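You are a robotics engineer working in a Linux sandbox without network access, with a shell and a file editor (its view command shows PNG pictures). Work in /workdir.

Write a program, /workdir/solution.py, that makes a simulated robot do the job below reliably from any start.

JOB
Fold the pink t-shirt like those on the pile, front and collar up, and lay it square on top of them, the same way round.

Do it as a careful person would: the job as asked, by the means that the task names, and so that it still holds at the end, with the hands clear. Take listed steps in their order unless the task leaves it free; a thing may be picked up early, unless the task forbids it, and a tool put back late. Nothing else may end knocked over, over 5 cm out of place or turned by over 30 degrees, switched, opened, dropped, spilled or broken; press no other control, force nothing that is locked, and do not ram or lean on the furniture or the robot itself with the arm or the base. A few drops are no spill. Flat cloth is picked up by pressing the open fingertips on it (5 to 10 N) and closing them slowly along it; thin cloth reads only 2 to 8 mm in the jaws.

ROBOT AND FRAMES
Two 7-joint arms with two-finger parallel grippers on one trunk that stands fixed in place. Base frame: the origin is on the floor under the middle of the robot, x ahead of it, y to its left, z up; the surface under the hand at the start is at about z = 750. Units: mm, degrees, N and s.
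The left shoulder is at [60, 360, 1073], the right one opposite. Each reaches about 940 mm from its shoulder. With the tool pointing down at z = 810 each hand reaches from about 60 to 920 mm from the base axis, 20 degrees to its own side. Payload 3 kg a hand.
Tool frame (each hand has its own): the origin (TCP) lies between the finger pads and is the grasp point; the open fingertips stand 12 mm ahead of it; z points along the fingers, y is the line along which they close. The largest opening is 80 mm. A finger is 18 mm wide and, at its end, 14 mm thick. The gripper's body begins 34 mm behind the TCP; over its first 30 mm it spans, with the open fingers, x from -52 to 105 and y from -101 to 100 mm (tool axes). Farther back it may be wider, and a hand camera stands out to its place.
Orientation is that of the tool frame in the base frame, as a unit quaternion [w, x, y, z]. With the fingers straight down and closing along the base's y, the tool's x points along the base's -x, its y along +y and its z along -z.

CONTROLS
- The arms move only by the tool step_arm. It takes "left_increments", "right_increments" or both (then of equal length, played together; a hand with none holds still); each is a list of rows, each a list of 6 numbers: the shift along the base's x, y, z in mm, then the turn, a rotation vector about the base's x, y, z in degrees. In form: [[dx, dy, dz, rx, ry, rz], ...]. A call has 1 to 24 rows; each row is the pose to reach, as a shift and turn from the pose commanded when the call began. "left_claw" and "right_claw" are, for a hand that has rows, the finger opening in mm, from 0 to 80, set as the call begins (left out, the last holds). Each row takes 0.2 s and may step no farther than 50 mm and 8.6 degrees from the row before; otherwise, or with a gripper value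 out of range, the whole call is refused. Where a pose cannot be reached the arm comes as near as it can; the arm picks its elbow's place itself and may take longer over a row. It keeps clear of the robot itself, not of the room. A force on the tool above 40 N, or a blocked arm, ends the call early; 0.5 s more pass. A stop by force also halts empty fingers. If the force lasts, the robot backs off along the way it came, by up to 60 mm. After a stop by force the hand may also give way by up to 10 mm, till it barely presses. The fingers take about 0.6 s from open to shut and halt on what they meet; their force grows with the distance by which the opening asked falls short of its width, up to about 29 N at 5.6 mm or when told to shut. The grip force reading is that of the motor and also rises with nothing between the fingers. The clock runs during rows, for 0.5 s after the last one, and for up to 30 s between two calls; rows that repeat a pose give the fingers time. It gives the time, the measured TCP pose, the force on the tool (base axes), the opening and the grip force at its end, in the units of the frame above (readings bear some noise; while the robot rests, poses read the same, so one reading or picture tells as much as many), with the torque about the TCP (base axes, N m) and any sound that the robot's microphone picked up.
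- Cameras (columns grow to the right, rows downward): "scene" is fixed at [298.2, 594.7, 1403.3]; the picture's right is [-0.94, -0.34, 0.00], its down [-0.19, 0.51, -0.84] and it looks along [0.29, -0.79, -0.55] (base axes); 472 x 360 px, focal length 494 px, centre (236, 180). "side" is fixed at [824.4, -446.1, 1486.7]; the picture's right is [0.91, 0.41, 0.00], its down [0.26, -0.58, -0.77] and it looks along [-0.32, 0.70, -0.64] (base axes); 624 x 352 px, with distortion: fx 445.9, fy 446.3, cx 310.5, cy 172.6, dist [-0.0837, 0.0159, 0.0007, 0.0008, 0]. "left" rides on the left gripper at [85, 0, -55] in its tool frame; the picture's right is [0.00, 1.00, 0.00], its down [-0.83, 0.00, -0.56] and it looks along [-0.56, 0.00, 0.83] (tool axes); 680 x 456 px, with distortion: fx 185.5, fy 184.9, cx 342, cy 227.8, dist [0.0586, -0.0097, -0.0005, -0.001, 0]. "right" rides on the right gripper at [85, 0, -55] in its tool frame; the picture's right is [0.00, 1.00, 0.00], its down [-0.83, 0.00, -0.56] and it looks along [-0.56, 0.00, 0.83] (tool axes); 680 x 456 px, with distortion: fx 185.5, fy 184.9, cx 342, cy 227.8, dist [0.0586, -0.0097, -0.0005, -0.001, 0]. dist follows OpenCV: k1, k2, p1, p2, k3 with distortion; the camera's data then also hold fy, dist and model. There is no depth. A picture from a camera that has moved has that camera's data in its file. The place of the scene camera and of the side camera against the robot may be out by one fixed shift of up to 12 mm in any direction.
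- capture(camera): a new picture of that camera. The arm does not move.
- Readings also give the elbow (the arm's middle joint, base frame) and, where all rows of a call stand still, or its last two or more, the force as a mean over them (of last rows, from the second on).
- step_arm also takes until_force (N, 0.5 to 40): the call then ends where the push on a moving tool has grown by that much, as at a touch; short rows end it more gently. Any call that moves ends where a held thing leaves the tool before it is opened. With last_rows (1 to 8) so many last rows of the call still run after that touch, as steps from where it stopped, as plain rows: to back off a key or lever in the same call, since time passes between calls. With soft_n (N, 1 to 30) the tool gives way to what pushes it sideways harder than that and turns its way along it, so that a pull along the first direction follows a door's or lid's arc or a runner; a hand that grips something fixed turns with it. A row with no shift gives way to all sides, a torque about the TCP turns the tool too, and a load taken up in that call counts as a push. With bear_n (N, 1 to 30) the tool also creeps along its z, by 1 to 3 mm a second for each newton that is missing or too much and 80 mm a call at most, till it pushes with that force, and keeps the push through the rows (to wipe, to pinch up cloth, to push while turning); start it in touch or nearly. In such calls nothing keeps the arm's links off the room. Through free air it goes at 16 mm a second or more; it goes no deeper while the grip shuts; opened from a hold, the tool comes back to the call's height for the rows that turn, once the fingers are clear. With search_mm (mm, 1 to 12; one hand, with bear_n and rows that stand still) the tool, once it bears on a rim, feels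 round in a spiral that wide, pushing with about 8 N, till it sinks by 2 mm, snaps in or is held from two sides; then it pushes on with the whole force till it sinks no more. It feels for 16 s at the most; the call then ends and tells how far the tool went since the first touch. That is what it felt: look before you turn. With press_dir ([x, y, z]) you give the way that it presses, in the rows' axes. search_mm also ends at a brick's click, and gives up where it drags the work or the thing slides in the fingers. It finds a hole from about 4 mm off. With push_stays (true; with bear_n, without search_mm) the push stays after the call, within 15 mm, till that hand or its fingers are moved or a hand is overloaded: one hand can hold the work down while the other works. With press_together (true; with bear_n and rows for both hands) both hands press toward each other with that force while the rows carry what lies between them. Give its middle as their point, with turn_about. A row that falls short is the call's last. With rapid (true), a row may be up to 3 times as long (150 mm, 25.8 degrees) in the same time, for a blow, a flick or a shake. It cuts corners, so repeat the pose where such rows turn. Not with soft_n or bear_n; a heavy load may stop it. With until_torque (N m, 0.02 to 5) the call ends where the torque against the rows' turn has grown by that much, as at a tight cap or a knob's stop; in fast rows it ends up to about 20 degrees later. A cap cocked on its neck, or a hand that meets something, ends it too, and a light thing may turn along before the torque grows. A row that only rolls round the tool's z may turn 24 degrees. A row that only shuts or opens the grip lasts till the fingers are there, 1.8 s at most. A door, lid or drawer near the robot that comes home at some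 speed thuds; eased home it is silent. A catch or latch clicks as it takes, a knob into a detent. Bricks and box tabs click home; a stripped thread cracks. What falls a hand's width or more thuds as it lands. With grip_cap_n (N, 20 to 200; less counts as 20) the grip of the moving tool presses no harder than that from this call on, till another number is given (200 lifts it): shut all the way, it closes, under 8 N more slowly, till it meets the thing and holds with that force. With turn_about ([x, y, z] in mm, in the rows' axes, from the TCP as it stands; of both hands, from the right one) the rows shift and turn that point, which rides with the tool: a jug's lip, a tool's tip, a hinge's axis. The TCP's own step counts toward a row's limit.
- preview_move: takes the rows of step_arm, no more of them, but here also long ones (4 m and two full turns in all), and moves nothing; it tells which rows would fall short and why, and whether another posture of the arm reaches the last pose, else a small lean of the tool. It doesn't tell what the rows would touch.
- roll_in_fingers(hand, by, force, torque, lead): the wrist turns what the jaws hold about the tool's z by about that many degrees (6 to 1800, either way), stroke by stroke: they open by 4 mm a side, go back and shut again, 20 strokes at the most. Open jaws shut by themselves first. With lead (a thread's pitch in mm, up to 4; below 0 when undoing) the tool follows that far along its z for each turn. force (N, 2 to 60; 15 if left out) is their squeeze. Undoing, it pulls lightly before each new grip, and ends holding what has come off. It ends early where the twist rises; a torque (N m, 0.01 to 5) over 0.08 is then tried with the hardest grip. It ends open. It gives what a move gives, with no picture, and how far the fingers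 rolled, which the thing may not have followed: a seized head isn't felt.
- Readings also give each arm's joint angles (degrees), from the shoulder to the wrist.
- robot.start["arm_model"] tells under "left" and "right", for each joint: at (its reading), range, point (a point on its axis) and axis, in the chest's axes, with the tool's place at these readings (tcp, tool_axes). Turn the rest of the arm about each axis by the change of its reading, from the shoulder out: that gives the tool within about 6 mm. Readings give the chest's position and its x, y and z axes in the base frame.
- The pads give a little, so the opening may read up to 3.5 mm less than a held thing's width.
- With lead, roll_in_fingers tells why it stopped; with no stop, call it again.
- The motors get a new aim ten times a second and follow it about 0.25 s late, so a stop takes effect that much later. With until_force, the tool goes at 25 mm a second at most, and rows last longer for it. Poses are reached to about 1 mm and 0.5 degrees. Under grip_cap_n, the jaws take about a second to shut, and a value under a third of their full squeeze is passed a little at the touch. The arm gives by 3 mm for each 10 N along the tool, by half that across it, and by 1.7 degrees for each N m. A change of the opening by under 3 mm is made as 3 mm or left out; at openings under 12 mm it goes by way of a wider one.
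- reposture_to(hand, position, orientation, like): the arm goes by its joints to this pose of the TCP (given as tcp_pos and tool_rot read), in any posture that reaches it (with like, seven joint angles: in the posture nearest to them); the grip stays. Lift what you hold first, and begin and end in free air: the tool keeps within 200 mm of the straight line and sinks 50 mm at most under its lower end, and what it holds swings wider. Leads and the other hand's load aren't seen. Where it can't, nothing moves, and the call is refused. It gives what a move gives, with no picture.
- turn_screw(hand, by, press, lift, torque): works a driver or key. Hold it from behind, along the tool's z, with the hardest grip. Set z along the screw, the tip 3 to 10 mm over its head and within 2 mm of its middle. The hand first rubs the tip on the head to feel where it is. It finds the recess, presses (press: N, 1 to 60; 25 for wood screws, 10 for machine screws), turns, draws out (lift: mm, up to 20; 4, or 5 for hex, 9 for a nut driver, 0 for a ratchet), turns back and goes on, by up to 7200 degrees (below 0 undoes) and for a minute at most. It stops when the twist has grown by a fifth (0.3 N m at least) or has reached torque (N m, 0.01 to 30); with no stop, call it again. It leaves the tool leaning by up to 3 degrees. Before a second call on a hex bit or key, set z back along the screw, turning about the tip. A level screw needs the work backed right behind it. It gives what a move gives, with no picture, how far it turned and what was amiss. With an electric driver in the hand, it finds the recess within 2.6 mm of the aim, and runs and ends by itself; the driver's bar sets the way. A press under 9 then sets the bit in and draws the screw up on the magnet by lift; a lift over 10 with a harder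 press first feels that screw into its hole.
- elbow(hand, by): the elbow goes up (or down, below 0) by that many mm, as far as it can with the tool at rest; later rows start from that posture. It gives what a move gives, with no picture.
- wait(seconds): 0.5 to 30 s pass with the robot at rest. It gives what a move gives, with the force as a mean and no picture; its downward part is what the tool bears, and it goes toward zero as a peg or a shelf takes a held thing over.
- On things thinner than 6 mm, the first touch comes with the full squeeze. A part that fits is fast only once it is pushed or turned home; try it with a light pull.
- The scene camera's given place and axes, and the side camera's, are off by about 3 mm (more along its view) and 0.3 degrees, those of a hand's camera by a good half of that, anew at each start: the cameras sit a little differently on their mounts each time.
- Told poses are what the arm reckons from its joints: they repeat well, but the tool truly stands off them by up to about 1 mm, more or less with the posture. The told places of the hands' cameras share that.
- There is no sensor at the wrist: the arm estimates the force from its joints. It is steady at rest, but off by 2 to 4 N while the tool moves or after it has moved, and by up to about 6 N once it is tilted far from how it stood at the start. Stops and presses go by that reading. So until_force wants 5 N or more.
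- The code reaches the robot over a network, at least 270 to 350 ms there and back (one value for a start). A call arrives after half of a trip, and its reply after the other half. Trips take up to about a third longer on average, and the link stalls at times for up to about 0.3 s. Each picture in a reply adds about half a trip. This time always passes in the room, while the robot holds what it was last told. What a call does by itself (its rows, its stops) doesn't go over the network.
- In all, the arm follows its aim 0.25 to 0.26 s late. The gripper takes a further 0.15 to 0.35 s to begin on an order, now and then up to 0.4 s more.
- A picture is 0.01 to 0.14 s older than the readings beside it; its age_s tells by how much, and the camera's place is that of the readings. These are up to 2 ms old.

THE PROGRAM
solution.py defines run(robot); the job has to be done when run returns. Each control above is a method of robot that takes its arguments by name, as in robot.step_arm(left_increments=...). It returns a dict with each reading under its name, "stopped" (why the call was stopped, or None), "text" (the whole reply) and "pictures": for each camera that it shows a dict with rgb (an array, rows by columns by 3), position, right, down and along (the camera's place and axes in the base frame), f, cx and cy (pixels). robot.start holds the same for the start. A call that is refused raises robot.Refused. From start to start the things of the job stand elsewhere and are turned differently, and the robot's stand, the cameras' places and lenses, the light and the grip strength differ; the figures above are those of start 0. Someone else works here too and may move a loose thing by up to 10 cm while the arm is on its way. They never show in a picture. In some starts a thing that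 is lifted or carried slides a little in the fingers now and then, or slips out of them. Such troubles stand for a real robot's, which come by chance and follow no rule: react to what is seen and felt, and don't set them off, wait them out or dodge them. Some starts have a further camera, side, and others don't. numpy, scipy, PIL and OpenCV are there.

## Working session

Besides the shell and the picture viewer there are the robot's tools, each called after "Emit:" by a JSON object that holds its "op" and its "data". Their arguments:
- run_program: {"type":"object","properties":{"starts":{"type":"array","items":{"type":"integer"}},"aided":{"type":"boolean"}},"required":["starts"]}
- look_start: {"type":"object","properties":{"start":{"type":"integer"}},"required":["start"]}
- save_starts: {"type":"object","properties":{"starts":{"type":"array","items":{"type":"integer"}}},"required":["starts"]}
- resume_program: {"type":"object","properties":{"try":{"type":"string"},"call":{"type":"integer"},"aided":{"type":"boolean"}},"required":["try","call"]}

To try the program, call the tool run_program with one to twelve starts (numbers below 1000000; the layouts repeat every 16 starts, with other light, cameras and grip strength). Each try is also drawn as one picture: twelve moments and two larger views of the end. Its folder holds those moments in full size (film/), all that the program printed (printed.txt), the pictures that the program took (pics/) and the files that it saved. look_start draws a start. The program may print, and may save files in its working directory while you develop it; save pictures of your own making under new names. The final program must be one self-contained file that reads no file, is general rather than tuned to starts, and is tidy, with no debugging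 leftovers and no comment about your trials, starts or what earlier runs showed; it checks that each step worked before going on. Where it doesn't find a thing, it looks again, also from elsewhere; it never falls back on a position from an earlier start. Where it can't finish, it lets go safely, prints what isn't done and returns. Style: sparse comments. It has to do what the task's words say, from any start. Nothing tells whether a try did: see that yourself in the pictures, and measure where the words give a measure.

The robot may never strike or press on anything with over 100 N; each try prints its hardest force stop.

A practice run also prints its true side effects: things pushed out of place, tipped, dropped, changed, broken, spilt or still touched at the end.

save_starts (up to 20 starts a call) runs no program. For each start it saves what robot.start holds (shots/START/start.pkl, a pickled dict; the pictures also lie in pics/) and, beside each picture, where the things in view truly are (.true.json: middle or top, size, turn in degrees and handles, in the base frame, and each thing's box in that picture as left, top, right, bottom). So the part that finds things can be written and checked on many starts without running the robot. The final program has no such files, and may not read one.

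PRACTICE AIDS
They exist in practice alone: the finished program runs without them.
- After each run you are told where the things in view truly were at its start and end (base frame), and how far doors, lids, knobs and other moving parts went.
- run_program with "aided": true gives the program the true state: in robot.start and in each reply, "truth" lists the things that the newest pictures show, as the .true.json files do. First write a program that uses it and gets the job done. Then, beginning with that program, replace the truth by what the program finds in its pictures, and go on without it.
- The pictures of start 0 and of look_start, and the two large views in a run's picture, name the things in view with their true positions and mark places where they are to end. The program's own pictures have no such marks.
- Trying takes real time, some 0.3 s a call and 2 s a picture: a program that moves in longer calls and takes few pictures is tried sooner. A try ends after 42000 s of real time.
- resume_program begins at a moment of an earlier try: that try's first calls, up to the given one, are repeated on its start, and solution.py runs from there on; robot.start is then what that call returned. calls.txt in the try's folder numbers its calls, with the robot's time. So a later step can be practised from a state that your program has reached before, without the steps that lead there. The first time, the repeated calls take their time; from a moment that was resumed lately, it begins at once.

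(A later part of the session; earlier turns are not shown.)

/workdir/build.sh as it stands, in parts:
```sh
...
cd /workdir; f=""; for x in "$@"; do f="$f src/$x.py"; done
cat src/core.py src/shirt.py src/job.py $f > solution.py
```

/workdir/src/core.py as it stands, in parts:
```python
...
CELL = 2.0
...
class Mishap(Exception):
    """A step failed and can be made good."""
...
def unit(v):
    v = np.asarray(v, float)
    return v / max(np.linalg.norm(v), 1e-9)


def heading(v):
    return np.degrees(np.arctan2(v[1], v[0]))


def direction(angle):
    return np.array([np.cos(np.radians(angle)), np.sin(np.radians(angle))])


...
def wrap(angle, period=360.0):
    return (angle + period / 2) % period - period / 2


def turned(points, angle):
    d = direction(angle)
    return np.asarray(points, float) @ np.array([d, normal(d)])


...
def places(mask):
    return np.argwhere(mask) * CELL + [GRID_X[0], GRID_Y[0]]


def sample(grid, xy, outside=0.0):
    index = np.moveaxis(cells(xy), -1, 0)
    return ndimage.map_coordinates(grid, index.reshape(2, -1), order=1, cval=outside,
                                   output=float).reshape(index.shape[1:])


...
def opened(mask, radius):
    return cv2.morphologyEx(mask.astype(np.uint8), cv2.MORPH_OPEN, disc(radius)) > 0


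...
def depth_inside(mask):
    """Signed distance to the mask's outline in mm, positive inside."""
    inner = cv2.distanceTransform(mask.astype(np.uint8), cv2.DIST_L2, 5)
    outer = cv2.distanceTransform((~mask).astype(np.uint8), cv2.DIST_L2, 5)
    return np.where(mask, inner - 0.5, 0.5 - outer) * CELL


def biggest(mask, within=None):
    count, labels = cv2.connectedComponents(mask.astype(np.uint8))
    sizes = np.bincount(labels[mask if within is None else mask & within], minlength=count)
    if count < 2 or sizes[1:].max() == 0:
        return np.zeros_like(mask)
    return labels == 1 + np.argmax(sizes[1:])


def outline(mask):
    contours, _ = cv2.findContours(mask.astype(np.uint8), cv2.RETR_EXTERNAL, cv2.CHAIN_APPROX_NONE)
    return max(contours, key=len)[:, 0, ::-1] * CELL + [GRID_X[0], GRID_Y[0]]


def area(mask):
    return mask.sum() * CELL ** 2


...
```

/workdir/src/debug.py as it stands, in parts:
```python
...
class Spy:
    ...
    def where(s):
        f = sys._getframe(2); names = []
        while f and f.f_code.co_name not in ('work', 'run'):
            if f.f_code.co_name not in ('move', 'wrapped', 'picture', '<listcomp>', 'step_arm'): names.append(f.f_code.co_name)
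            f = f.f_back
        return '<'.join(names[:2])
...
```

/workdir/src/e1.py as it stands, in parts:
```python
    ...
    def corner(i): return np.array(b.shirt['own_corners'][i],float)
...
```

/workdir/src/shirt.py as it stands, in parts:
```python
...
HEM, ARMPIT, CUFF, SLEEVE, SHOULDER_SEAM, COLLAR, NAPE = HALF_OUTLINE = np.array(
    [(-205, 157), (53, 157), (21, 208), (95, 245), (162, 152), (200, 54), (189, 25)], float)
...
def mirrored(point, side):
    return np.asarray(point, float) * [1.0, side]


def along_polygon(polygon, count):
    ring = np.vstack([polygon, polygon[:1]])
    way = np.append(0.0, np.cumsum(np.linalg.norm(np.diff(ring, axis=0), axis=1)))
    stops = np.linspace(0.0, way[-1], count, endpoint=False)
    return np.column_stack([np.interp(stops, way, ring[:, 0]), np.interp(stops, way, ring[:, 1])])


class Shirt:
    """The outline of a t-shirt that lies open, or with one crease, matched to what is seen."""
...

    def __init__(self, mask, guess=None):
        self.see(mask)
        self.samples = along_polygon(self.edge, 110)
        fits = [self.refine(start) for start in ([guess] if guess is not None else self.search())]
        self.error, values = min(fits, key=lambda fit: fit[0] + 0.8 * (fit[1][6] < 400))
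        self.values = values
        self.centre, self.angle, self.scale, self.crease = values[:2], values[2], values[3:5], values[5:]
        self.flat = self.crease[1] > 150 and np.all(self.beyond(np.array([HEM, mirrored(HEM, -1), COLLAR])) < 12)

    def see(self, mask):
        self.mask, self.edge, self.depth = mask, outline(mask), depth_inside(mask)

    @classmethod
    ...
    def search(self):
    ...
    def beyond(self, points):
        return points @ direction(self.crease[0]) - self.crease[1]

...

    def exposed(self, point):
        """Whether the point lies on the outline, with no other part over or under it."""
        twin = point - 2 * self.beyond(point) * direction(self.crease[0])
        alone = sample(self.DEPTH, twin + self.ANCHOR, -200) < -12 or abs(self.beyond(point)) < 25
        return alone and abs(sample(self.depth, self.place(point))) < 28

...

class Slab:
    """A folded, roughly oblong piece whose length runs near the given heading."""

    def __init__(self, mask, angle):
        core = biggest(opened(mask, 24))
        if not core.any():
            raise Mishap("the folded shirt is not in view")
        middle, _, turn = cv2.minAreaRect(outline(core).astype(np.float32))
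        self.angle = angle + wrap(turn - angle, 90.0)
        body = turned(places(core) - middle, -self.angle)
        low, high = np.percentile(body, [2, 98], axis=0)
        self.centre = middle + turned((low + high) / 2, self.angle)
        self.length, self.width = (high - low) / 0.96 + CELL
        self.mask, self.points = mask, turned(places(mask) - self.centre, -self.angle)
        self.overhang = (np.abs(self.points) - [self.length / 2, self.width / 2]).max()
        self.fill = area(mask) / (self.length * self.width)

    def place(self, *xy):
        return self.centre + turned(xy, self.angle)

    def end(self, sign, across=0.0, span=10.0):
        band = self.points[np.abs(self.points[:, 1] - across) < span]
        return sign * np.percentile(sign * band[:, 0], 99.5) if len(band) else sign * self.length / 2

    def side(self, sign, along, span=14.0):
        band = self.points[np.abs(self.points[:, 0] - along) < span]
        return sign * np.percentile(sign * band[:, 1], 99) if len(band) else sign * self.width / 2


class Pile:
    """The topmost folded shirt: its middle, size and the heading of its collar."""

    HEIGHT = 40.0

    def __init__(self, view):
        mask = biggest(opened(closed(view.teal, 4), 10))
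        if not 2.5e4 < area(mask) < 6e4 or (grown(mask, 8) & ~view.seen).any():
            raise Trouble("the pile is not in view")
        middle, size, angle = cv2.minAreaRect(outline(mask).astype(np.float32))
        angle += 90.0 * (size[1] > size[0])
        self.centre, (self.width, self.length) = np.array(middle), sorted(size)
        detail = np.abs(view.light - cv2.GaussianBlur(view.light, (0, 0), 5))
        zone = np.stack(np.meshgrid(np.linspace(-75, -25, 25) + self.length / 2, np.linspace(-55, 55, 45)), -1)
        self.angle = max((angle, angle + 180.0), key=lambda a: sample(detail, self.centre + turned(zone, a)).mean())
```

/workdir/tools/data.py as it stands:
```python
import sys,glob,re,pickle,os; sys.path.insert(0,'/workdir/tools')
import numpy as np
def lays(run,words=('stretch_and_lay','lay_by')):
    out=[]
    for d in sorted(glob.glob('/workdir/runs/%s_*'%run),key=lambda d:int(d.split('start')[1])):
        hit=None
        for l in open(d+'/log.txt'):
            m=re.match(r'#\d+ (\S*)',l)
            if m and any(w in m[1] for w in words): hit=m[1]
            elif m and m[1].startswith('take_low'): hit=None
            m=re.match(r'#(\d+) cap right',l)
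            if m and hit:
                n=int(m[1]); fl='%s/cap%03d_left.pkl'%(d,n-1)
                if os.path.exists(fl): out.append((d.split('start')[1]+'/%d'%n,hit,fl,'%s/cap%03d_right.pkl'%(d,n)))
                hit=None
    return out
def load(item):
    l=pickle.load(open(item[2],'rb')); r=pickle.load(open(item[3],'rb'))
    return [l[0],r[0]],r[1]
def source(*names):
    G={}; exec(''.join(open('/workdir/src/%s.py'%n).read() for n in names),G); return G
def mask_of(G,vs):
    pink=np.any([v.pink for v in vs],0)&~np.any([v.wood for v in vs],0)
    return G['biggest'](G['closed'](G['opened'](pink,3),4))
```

```bash
cd /workdir && cp src/job.py src/job_013.py && cp src/shirt.py src/shirt_013.py && python3 - <<'E'
s=open('src/shirt.py').read()
s=s.replace('''        self.values = values
        self.centre, self.angle, self.scale, self.crease = values[:2], values[2], values[3:5], values[5:]
        self.flat = self.crease[1] > 150 and np.all(self.beyond(np.array([HEM, mirrored(HEM, -1), COLLAR])) < 12)

    def see(self, mask):
        self.mask, self.edge, self.depth = mask, outline(mask), depth_inside(mask)
''','''        self.centre, self.angle, self.scale, self.crease = values[:2], values[2], values[3:5], values[5:]
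''').replace('''    def __init__(self, mask, guess=None):
        self.see(mask)
''','''    def __init__(self, mask):
        self.mask, self.edge, self.depth = mask, outline(mask), depth_inside(mask)
''').replace("for start in ([guess] if guess is not None else self.search())]","for start in self.search()]")
a=s.index('    def exposed(self'); b=s.index('class Slab')
s=s[:a]+'''    def corner(self, point):
        """Where this corner of the shirt is, if it stands out of the outline by itself."""
        guess = self.place(point)
        tip = tip_near(self.mask, guess, guess - self.edge.mean(axis=0))
        twin = point - 2 * self.beyond(point) * direction(self.crease[0])
        covered = sample(self.DEPTH, twin + self.ANCHOR, -200) > -12 and abs(self.beyond(point)) > 25
        others = [mirrored(p, side) for p in (HEM, SLEEVE) for side in (1, -1)]
        crowded = np.sort(np.linalg.norm(self.place(others) - guess, axis=1))[1] < 110
        if covered or crowded or np.linalg.norm(tip - guess) > 40 or corner_angle(self.mask, tip) > 125:
            return None
        return tip


def tip_near(mask, guess, outward):
    edge = outline(mask)
    gaps = np.linalg.norm(edge - guess, axis=1)
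    near = edge[gaps < gaps.min() + 28]
    scores = near @ unit(outward)
    return near[scores > scores.max() - 1.5].mean(axis=0)


def corner_angle(mask, tip):
    return 360.0 * np.mean(sample(mask, tip + 45.0 * direction(np.arange(0.0, 360.0, 4.0)).T))


class Piece:
    """Cloth on the table, measured along and across its own heading."""

    def see(self, mask):
        self.mask, self.points = mask, turned(places(mask) - self.centre, -self.angle)

    def place(self, *xy):
        return self.centre + turned(xy, self.angle)

    def extent(self, axis, sign, middle, span):
        band = self.points[np.abs(self.points[:, 1 - axis] - middle) < span]
        if len(band) < 10:
            raise Mishap("the shirt is not where it was laid")
        return sign * np.percentile(sign * band[:, axis], 99.6)

    def end(self, sign, across=0.0, span=10.0):
        return self.extent(0, sign, across, span)

    def side(self, sign, along, span=14.0):
        return self.extent(1, sign, along, span)


class Trunk(Piece):
    """The body of a shirt that lies open, whatever its sleeves do."""

    def __init__(self, shirt):
        def on_sleeve(points):
            return (np.abs(points[:, 1]) > 148) & (points[:, 0] > 10)

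        def misfit(v):
            local = turned(shirt.samples - v[:2], -v[2]) / v[3:]
            seen = sample(Shirt.DEPTH, local + Shirt.ANCHOR, -200)
            rim = sample(shirt.depth, v[:2] + turned(Shirt.RIM[~on_sleeve(Shirt.RIM)] * v[3:], v[2]), -200)
            return np.concatenate([np.where(on_sleeve(local), seen.clip(max=0), seen), rim.clip(max=0), (v[3:] - 1) * 100])

        middle = places(shirt.mask).mean(axis=0)
        fit = min((optimize.least_squares(misfit, [*middle, angle, 1, 1], loss="soft_l1", f_scale=4.0, max_nfev=25,
                                          ftol=1e-3, x_scale=[5, 5, 1.5, 0.02, 0.02])
                   for angle in shirt.angle + np.arange(0, 360, 90)), key=lambda fit: fit.cost)
        self.centre, self.angle, self.scale = fit.x[:2], fit.x[2], fit.x[3:]
        self.error = np.abs(fit.fun[:-2]).sum() / len(shirt.samples)
        self.see(shirt.mask)

    def hem_corner(self, side):
        return tip_near(self.mask, self.place(*mirrored(HEM, side) * self.scale), turned((-1, side), self.angle))

    def sleeve_end(self, side):
        band = self.points[np.abs(self.points[:, 0] - 85) < 55]
        outer = band[side * band[:, 1] > side * self.side(side, 85, 55) - 10]
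        return np.array([outer[:, 0].mean(), side * (side * outer[:, 1]).max()])


'''+s[b:]
a=s.index('class Slab'); b=s.index('class Pile')
s=s[:a]+'''class Slab(Piece):
    """A folded, roughly oblong piece whose length runs near the given heading."""

    def __init__(self, mask, angle):
        core = biggest(opened(mask, 24))
        if not core.any():
            raise Mishap("the folded shirt is not in view")
        middle, _, turn = cv2.minAreaRect(outline(core).astype(np.float32))
        self.angle = angle + wrap(turn - angle, 90.0)
        body = turned(places(core) - middle, -self.angle)
        low, high = np.percentile(body, [2, 98], axis=0)
        self.centre = middle + turned((low + high) / 2, self.angle)
        self.length, self.width = (high - low) / 0.96 + CELL
        self.see(mask)
        self.overhang = (np.abs(self.points) - [self.length / 2, self.width / 2]).max()
        self.fill = area(mask) / (self.length * self.width)


'''+s[b:]
open('src/shirt.py','w').write(s)
E
cat > /tmp/t2.py <<'E'
import sys; sys.path.insert(0,'/workdir/tools')
from data import *; import time
G=source('core','shirt'); out=[]
for it in lays(sys.argv[1]):
    pics,t=load(it); vs=[G['View'](p) for p in pics]; m=mask_of(G,vs); t0=time.time(); sh=G['Shirt'](m); t1=time.time(); tr=G['Trunk'](sh); t2=time.time()
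    oc=np.array(t['own_corners'])[:,:2]; o=''
    for pt,nm in((G['HEM'],'H'),(G['SLEEVE'],'S')):
        for s in(1,-1):
            c=sh.corner(G['mirrored'](pt,s))
            if c is None: o+=' %s-       '%nm
            else:
                d=np.linalg.norm(oc-c,axis=1); o+=' %s%s%2d a%3d'%(nm,'hhss'[d.argmin()],d.min(),G['corner_angle'](m,c))
    print('%6s'%it[0],it[1][:3],'err %4.1f'%sh.error,'ar %3d'%(G['area'](m)/1e3),o,'| trunk %.1f'%tr.error,tr.scale.round(2),'open',t['lies_open'])
print(t1-t0,t2-t1)
E
python3 /tmp/t2.py 013
```

```text
  0/21 str err  5.4 ar  77  H-        Hh26 a 62 Ss 1 a 64 Ss 5 a101 | trunk 16.3 [0.56 1.01] open 0.53
  0/30 str err  5.7 ar 100  Hh 6 a107 Hh 2 a100 Ss10 a 53 Ss16 a 79 | trunk 9.1 [0.77 0.99] open 0.68
  0/39 lay err  5.6 ar 132  Hh 4 a102 Hh 3 a 97 S-        S-        | trunk 1.6 [1. 1.] open 0.89
  0/48 lay err  5.0 ar 128  Hh28 a111 Hh30 a103 Ss10 a 92 S-        | trunk 3.9 [0.98 0.98] open 0.85
  1/22 str err 47.1 ar  57  H-        Hs 9 a 75 Ss 1 a 61 S-        | trunk 35.5 [0.99 0.51] open 0.41
  1/41 str err  3.8 ar  74  Hh 8 a 55 H-        S-        S-        | trunk 20.6 [1.01 0.56] open 0.51
  1/59 str err  4.3 ar  77  H-        Hh 0 a 62 Ss 6 a 82 Ss 8 a110 | trunk 22.8 [0.55 1.26] open 0.53
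  1/67 str err  4.9 ar  98  Hh 2 a 99 Hh 2 a100 Ss 9 a 67 Ss14 a 47 | trunk 10.9 [0.77 0.99] open 0.67
  1/77 lay err  6.8 ar 128  Hh 3 a 84 Hh 2 a 99 S-        S-        | trunk 3.6 [1.02 0.95] open 0.86
  2/21 str err  8.4 ar  80  Hh 9 a 56 H-        Ss10 a103 Ss15 a 92 | trunk 18.3 [0.55 1.26] open 0.53
  2/30 str err  4.3 ar 102  Hh 3 a101 Hh 1 a 86 Ss10 a 74 Ss17 a 48 | trunk 11.4 [0.79 0.99] open 0.68
  2/39 lay err  6.2 ar 133  Hh 3 a 92 Hh10 a104 S-        S-        | trunk 2.7 [0.99 1.  ] open 0.88
  2/48 lay err  7.2 ar 120  Hh39 a 98 Hh48 a 90 Ss12 a 95 Ss31 a104 | trunk 3.3 [0.9  0.98] open 0.8
  2/57 lay err  8.8 ar 114  Hh27 a110 Hh28 a 86 Ss12 a113 Ss38 a103 | trunk 3.6 [0.86 0.99] open 0.76
  2/66 lay err 10.0 ar 113  Hh22 a103 Hh28 a 98 S-        Ss40 a104 | trunk 3.4 [0.86 0.99] open 0.75
  5/22 str err  5.4 ar  68  Hh 6 a104 H-        Ss 3 a 49 S-        | trunk 28.0 [0.54 1.15] open 0.47
  5/31 str err  4.6 ar  87  Hh33 a 66 H-        S-        Ss33 a115 | trunk 24.7 [0.66 0.94] open 0.58
  5/39 str err  5.4 ar 100  Hh 5 a106 Hh 1 a111 Ss29 a 53 Ss19 a 51 | trunk 8.5 [0.79 0.97] open 0.68
  5/49 lay err  5.1 ar 127  Hh 8 a 84 Hh 2 a 99 S-        S-        | trunk 3.5 [1.03 0.93] open 0.86
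  5/59 lay err  8.5 ar 106  Hh 5 a 72 H-        Ss12 a 74 S-        | trunk 4.8 [0.97 0.81] open 0.72
  5/80 str err  4.0 ar  82  Hh64 a 79 H-        Ss13 a 98 Ss 6 a 79 | trunk 17.8 [0.59 1.04] open 0.55
  6/21 str err  4.0 ar  78  H-        Hh20 a122 Ss 3 a 53 Ss18 a106 | trunk 18.3 [0.53 1.32] open 0.53
  6/30 str err  3.9 ar 104  Hh 2 a105 Hh 3 a106 Ss16 a 77 Ss22 a 51 | trunk 9.1 [0.77 1.03] open 0.69
  6/39 lay err  6.6 ar 132  Hh10 a 99 Hh 8 a110 S-        S-        | trunk 2.3 [0.99 1.02] open 0.87
  6/48 lay err  7.4 ar 122  Hh43 a102 Hh26 a100 Ss 8 a101 S-        | trunk 4.2 [0.93 1.  ] open 0.81
  6/58 lay err  7.8 ar 118  Hh37 a114 Hh18 a104 S-        S-        | trunk 4.8 [0.91 1.01] open 0.78
  6/67 lay err  9.6 ar 117  Hh 6 a122 Hh 9 a114 S-        S-        | trunk 4.0 [0.9 1. ] open 0.78
  6/76 lay err 12.2 ar 114  H-        H-        S-        Sh24 a116 | trunk 5.0 [0.88 1.01] open 0.76
  7/22 str err  4.4 ar  72  Hh 1 a100 H-        Ss 2 a 53 S-        | trunk 20.8 [0.51 1.2 ] open 0.48
  7/31 lay err 14.4 ar  89  Hh 3 a 82 Hh31 a118 S-        S-        | trunk 14.6 [0.7  1.05] open 0.61
  7/48 str err  5.3 ar  78  H-        Hh14 a 64 S-        S-        | trunk 30.8 [0.58 0.96] open 0.52
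  7/65 str err 51.4 ar  55  H-        H-        S-        S-        | trunk 20.6 [0.98 0.43] open 0.37
  9/22 str err  6.4 ar  71  H-        Hs 3 a 69 S-        S-        | trunk 27.2 [0.96 0.63] open 0.48
  9/31 str err  6.5 ar 104  H-        Hh26 a114 S-        Ss 7 a 90 | trunk 6.5 [0.94 0.85] open 0.69
  9/49 str err  5.7 ar  90  Hh 3 a100 Hh18 a105 Ss14 a 44 Ss16 a 68 | trunk 13.0 [0.69 1.  ] open 0.61
  9/58 lay err  5.0 ar 134  Hh 3 a 92 Hh16 a110 S-        Ss 8 a107 | trunk 2.5 [1.01 1.  ] open 0.89
  9/67 lay err  4.3 ar 131  Hh15 a111 Hh30 a 96 Ss11 a102 S-        | trunk 2.6 [0.98 0.99] open 0.87
 10/22 str err  4.3 ar  75  H-        Hh 2 a107 Ss10 a102 Ss 5 a 48 | trunk 18.3 [0.52 1.06] open 0.51
 10/32 lay err  4.5 ar 125  H-        Hh25 a 90 S-        Ss 8 a102 | trunk 6.3 [1.   0.92] open 0.84
 10/50 str err  2.9 ar  80  Hh 4 a 66 H-        S-        Ss 0 a106 | trunk 16.6 [1.04 0.57] open 0.54
 10/59 lay err  5.6 ar 100  Hh11 a 81 Hh 5 a 84 S-        S-        | trunk 5.2 [1.   0.77] open 0.69
 13/27 str err  5.0 ar  92  H-        Hh 2 a 48 Ss 7 a 90 Ss11 a 97 | trunk 26.5 [0.66 1.05] open 0.64
 13/36 str err  4.3 ar 103  Hh 5 a 89 Hh11 a106 Ss13 a 52 Ss 8 a 47 | trunk 10.2 [0.79 1.  ] open 0.72
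 13/46 lay err  5.4 ar 132  Hh 9 a 94 Hh22 a109 S-        S-        | trunk 1.8 [0.99 1.01] open 0.88
 13/55 lay err  7.5 ar 119  Hh32 a108 Hh24 a 84 S-        S-        | trunk 4.5 [0.93 0.99] open 0.8
 13/64 lay err  6.3 ar 123  Hh27 a104 Hh22 a 83 S-        Ss 6 a 92 | trunk 3.2 [0.93 0.99] open 0.83
 15/24 str err  6.8 ar  70  Hh 3 a100 H-        Ss 3 a 80 S-        | trunk 32.2 [0.79 0.82] open 0.46
 15/33 str err 47.1 ar  48  H-        H-        S-        Ss 6 a 61 | trunk 35.5 [1.01 0.42] open 0.32
 15/51 str err  5.0 ar  88  Hh37 a 63 H-        Ss 8 a103 Ss68 a106 | trunk 23.2 [0.66 0.94] open 0.58
 15/59 str err  6.1 ar 104  Hh 7 a107 Hh 1 a103 Ss58 a 77 Ss13 a 67 | trunk 7.8 [0.83 0.98] open 0.69
 15/69 lay err  5.7 ar 129  Hh 9 a 64 Hh 1 a 94 S-        Ss25 a120 | trunk 4.3 [1.03 0.95] open 0.86
 15/80 lay err  7.0 ar 119  Hh 2 a 85 H-        Ss10 a 91 S-        | trunk 3.7 [1.03 0.88] open 0.8
 43/21 str err  6.2 ar  71  H-        Hs 1 a 53 S-        S-        | trunk 32.0 [0.73 0.89] open 0.48
 43/36 str err  3.6 ar  82  Hh12 a 70 H-        Ss11 a104 Ss19 a 93 | trunk 21.9 [0.59 1.  ] open 0.55
 43/44 str err  6.5 ar  99  Hh 5 a112 Hh 1 a111 Ss21 a 56 Ss17 a 50 | trunk 8.9 [0.77 0.99] open 0.67
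 43/54 lay err  7.1 ar 128  Hh 4 a 97 Hh11 a 98 S-        S-        | trunk 3.0 [0.97 1.01] open 0.85
 43/64 lay err 12.3 ar 112  H-        H-        Ss13 a 90 S-        | trunk 5.2 [0.86 0.99] open 0.75
0.29547882080078125 0.05742216110229492
```

```bash
cd /workdir && python3 - <<'E'
s=open('src/shirt.py').read()
s=s.replace('''class Piece:''','''def sharp_corners(mask):
    """The pointed places of an outline with their angles, the sharpest first."""
    ring = along_polygon(outline(mask), 300)
    angles, found = np.array([corner_angle(mask, p) for p in ring]), []
    for i in np.argsort(angles):
        if angles[i] < 118 and all(np.linalg.norm(ring[i] - tip) > 45 for tip, _ in found):
            found.append((ring[i], angles[i]))
    return found


class Piece:''')
open('src/shirt.py','w').write(s)
E
cat > /tmp/t3.py <<'E'
import sys; sys.path.insert(0,'/workdir/tools')
from data import *; import time, itertools
G=source('core','shirt'); out=[]
for it in lays(sys.argv[1]):
    pics,t=load(it); vs=[G['View'](p) for p in pics]; m=mask_of(G,vs)
    if G['area'](m)>95e3: continue
    oc=np.array(t['own_corners'])[:,:2]
    t0=time.time(); cs=G['sharp_corners'](m); dt=time.time()-t0
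    def nm(c):
        d=np.linalg.norm(oc-c[0],axis=1); return '%s%d(a%d)'%(['hB','hA','sB','sA'][d.argmin()] if 0 else ['h0','h1','s2','s3'][d.argmin()]+':',d.min(),c[1])
    def cost(c): return c[1]+30*sum(np.linalg.norm(c[0]-o[0])<130 for o in cs if o is not c)
    pairs=[(cost(a)+cost(b),a,b) for a,b in itertools.combinations(cs,2) if 235<np.linalg.norm(a[0]-b[0])<410]
    pairs.sort(key=lambda p:p[0])
    print('%6s'%it[0],' '.join(nm(c) for c in cs),'=>',*([nm(pairs[0][1]),nm(pairs[0][2]),round(np.linalg.norm(pairs[0][1][0]-pairs[0][2][0]))] if pairs else []))
print(dt)
E
python3 /tmp/t3.py 013
```

```text
  0/21 h0:25(a61) s2:4(a63) s3:5(a100) =>
  1/22 s2:10(a58) s3:12(a69) s2:45(a91) h1:8(a110) => s3:12(a69) h1:8(a110) 314
  1/41 h1:7(a53) s3:117(a95) h1:41(a113) h0:8(a114) => h1:7(a53) h0:8(a114) 265
  1/59 h1:8(a60) s3:25(a74) s2:9(a110) => h1:8(a60) s2:9(a110) 254
  2/21 h1:16(a51) s3:27(a82) s2:13(a99) h1:37(a107) => h1:16(a51) s2:13(a99) 244
  5/22 s3:5(a51) s3:49(a103) h0:5(a104) h1:86(a117) => s3:5(a51) h0:5(a104) 326
  5/31 h1:31(a65) s2:12(a98) s3:34(a115) => h1:31(a65) s2:12(a98) 305
  5/80 s3:7(a77) h1:64(a79) s2:10(a99) =>
  6/21 s3:5(a53) s2:19(a105) h1:12(a111) h1:66(a115) =>
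  7/22 s3:1(a53) h1:102(a83) h0:1(a100) s2:12(a116) => s3:1(a53) h0:1(a100) 322
  7/31 h0:4(a82) s3:7(a84) s2:139(a115) h1:28(a116) => h0:4(a82) s3:7(a84) 359
  7/48 h1:14(a65) s3:48(a100) s2:8(a101) => h1:14(a65) s2:8(a101) 280
  7/65 s3:214(a58) h1:47(a72) s2:9(a100) h0:141(a105) s3:198(a114) => h1:47(a72) s2:9(a100) 298
  9/22 s3:12(a67) h0:27(a100) => s3:12(a67) h0:27(a100) 329
  9/49 s3:15(a44) s2:16(a68) s3:33(a89) h0:1(a96) h1:17(a106) => s3:15(a44) h0:1(a96) 293
 10/22 s3:7(a47) h1:100(a83) s2:11(a100) h0:2(a107) => s3:7(a47) h0:2(a107) 332
 10/50 h1:5(a65) s3:157(a81) h0:10(a95) s3:7(a100) => h1:5(a65) h0:10(a95) 272
 13/27 h0:5(a49) s2:18(a69) s3:12(a96) h0:46(a116) => h0:5(a49) s3:12(a96) 303
 15/24 s3:5(a78) h1:80(a94) h0:3(a100) h1:8(a117) s2:17(a117) => s3:5(a78) h0:3(a100) 301
 15/33 s3:6(a60) h1:6(a87) h0:10(a102) => s3:6(a60) h0:10(a102) 339
 15/51 h1:34(a61) s2:10(a102) s3:71(a103) => h1:34(a61) s2:10(a102) 296
 43/21 s3:5(a52) h0:4(a100) => s3:5(a52) h0:4(a100) 332
 43/36 h1:12(a68) s3:27(a91) s2:11(a105) => h1:12(a68) s2:11(a105) 259
0.009430170059204102
```

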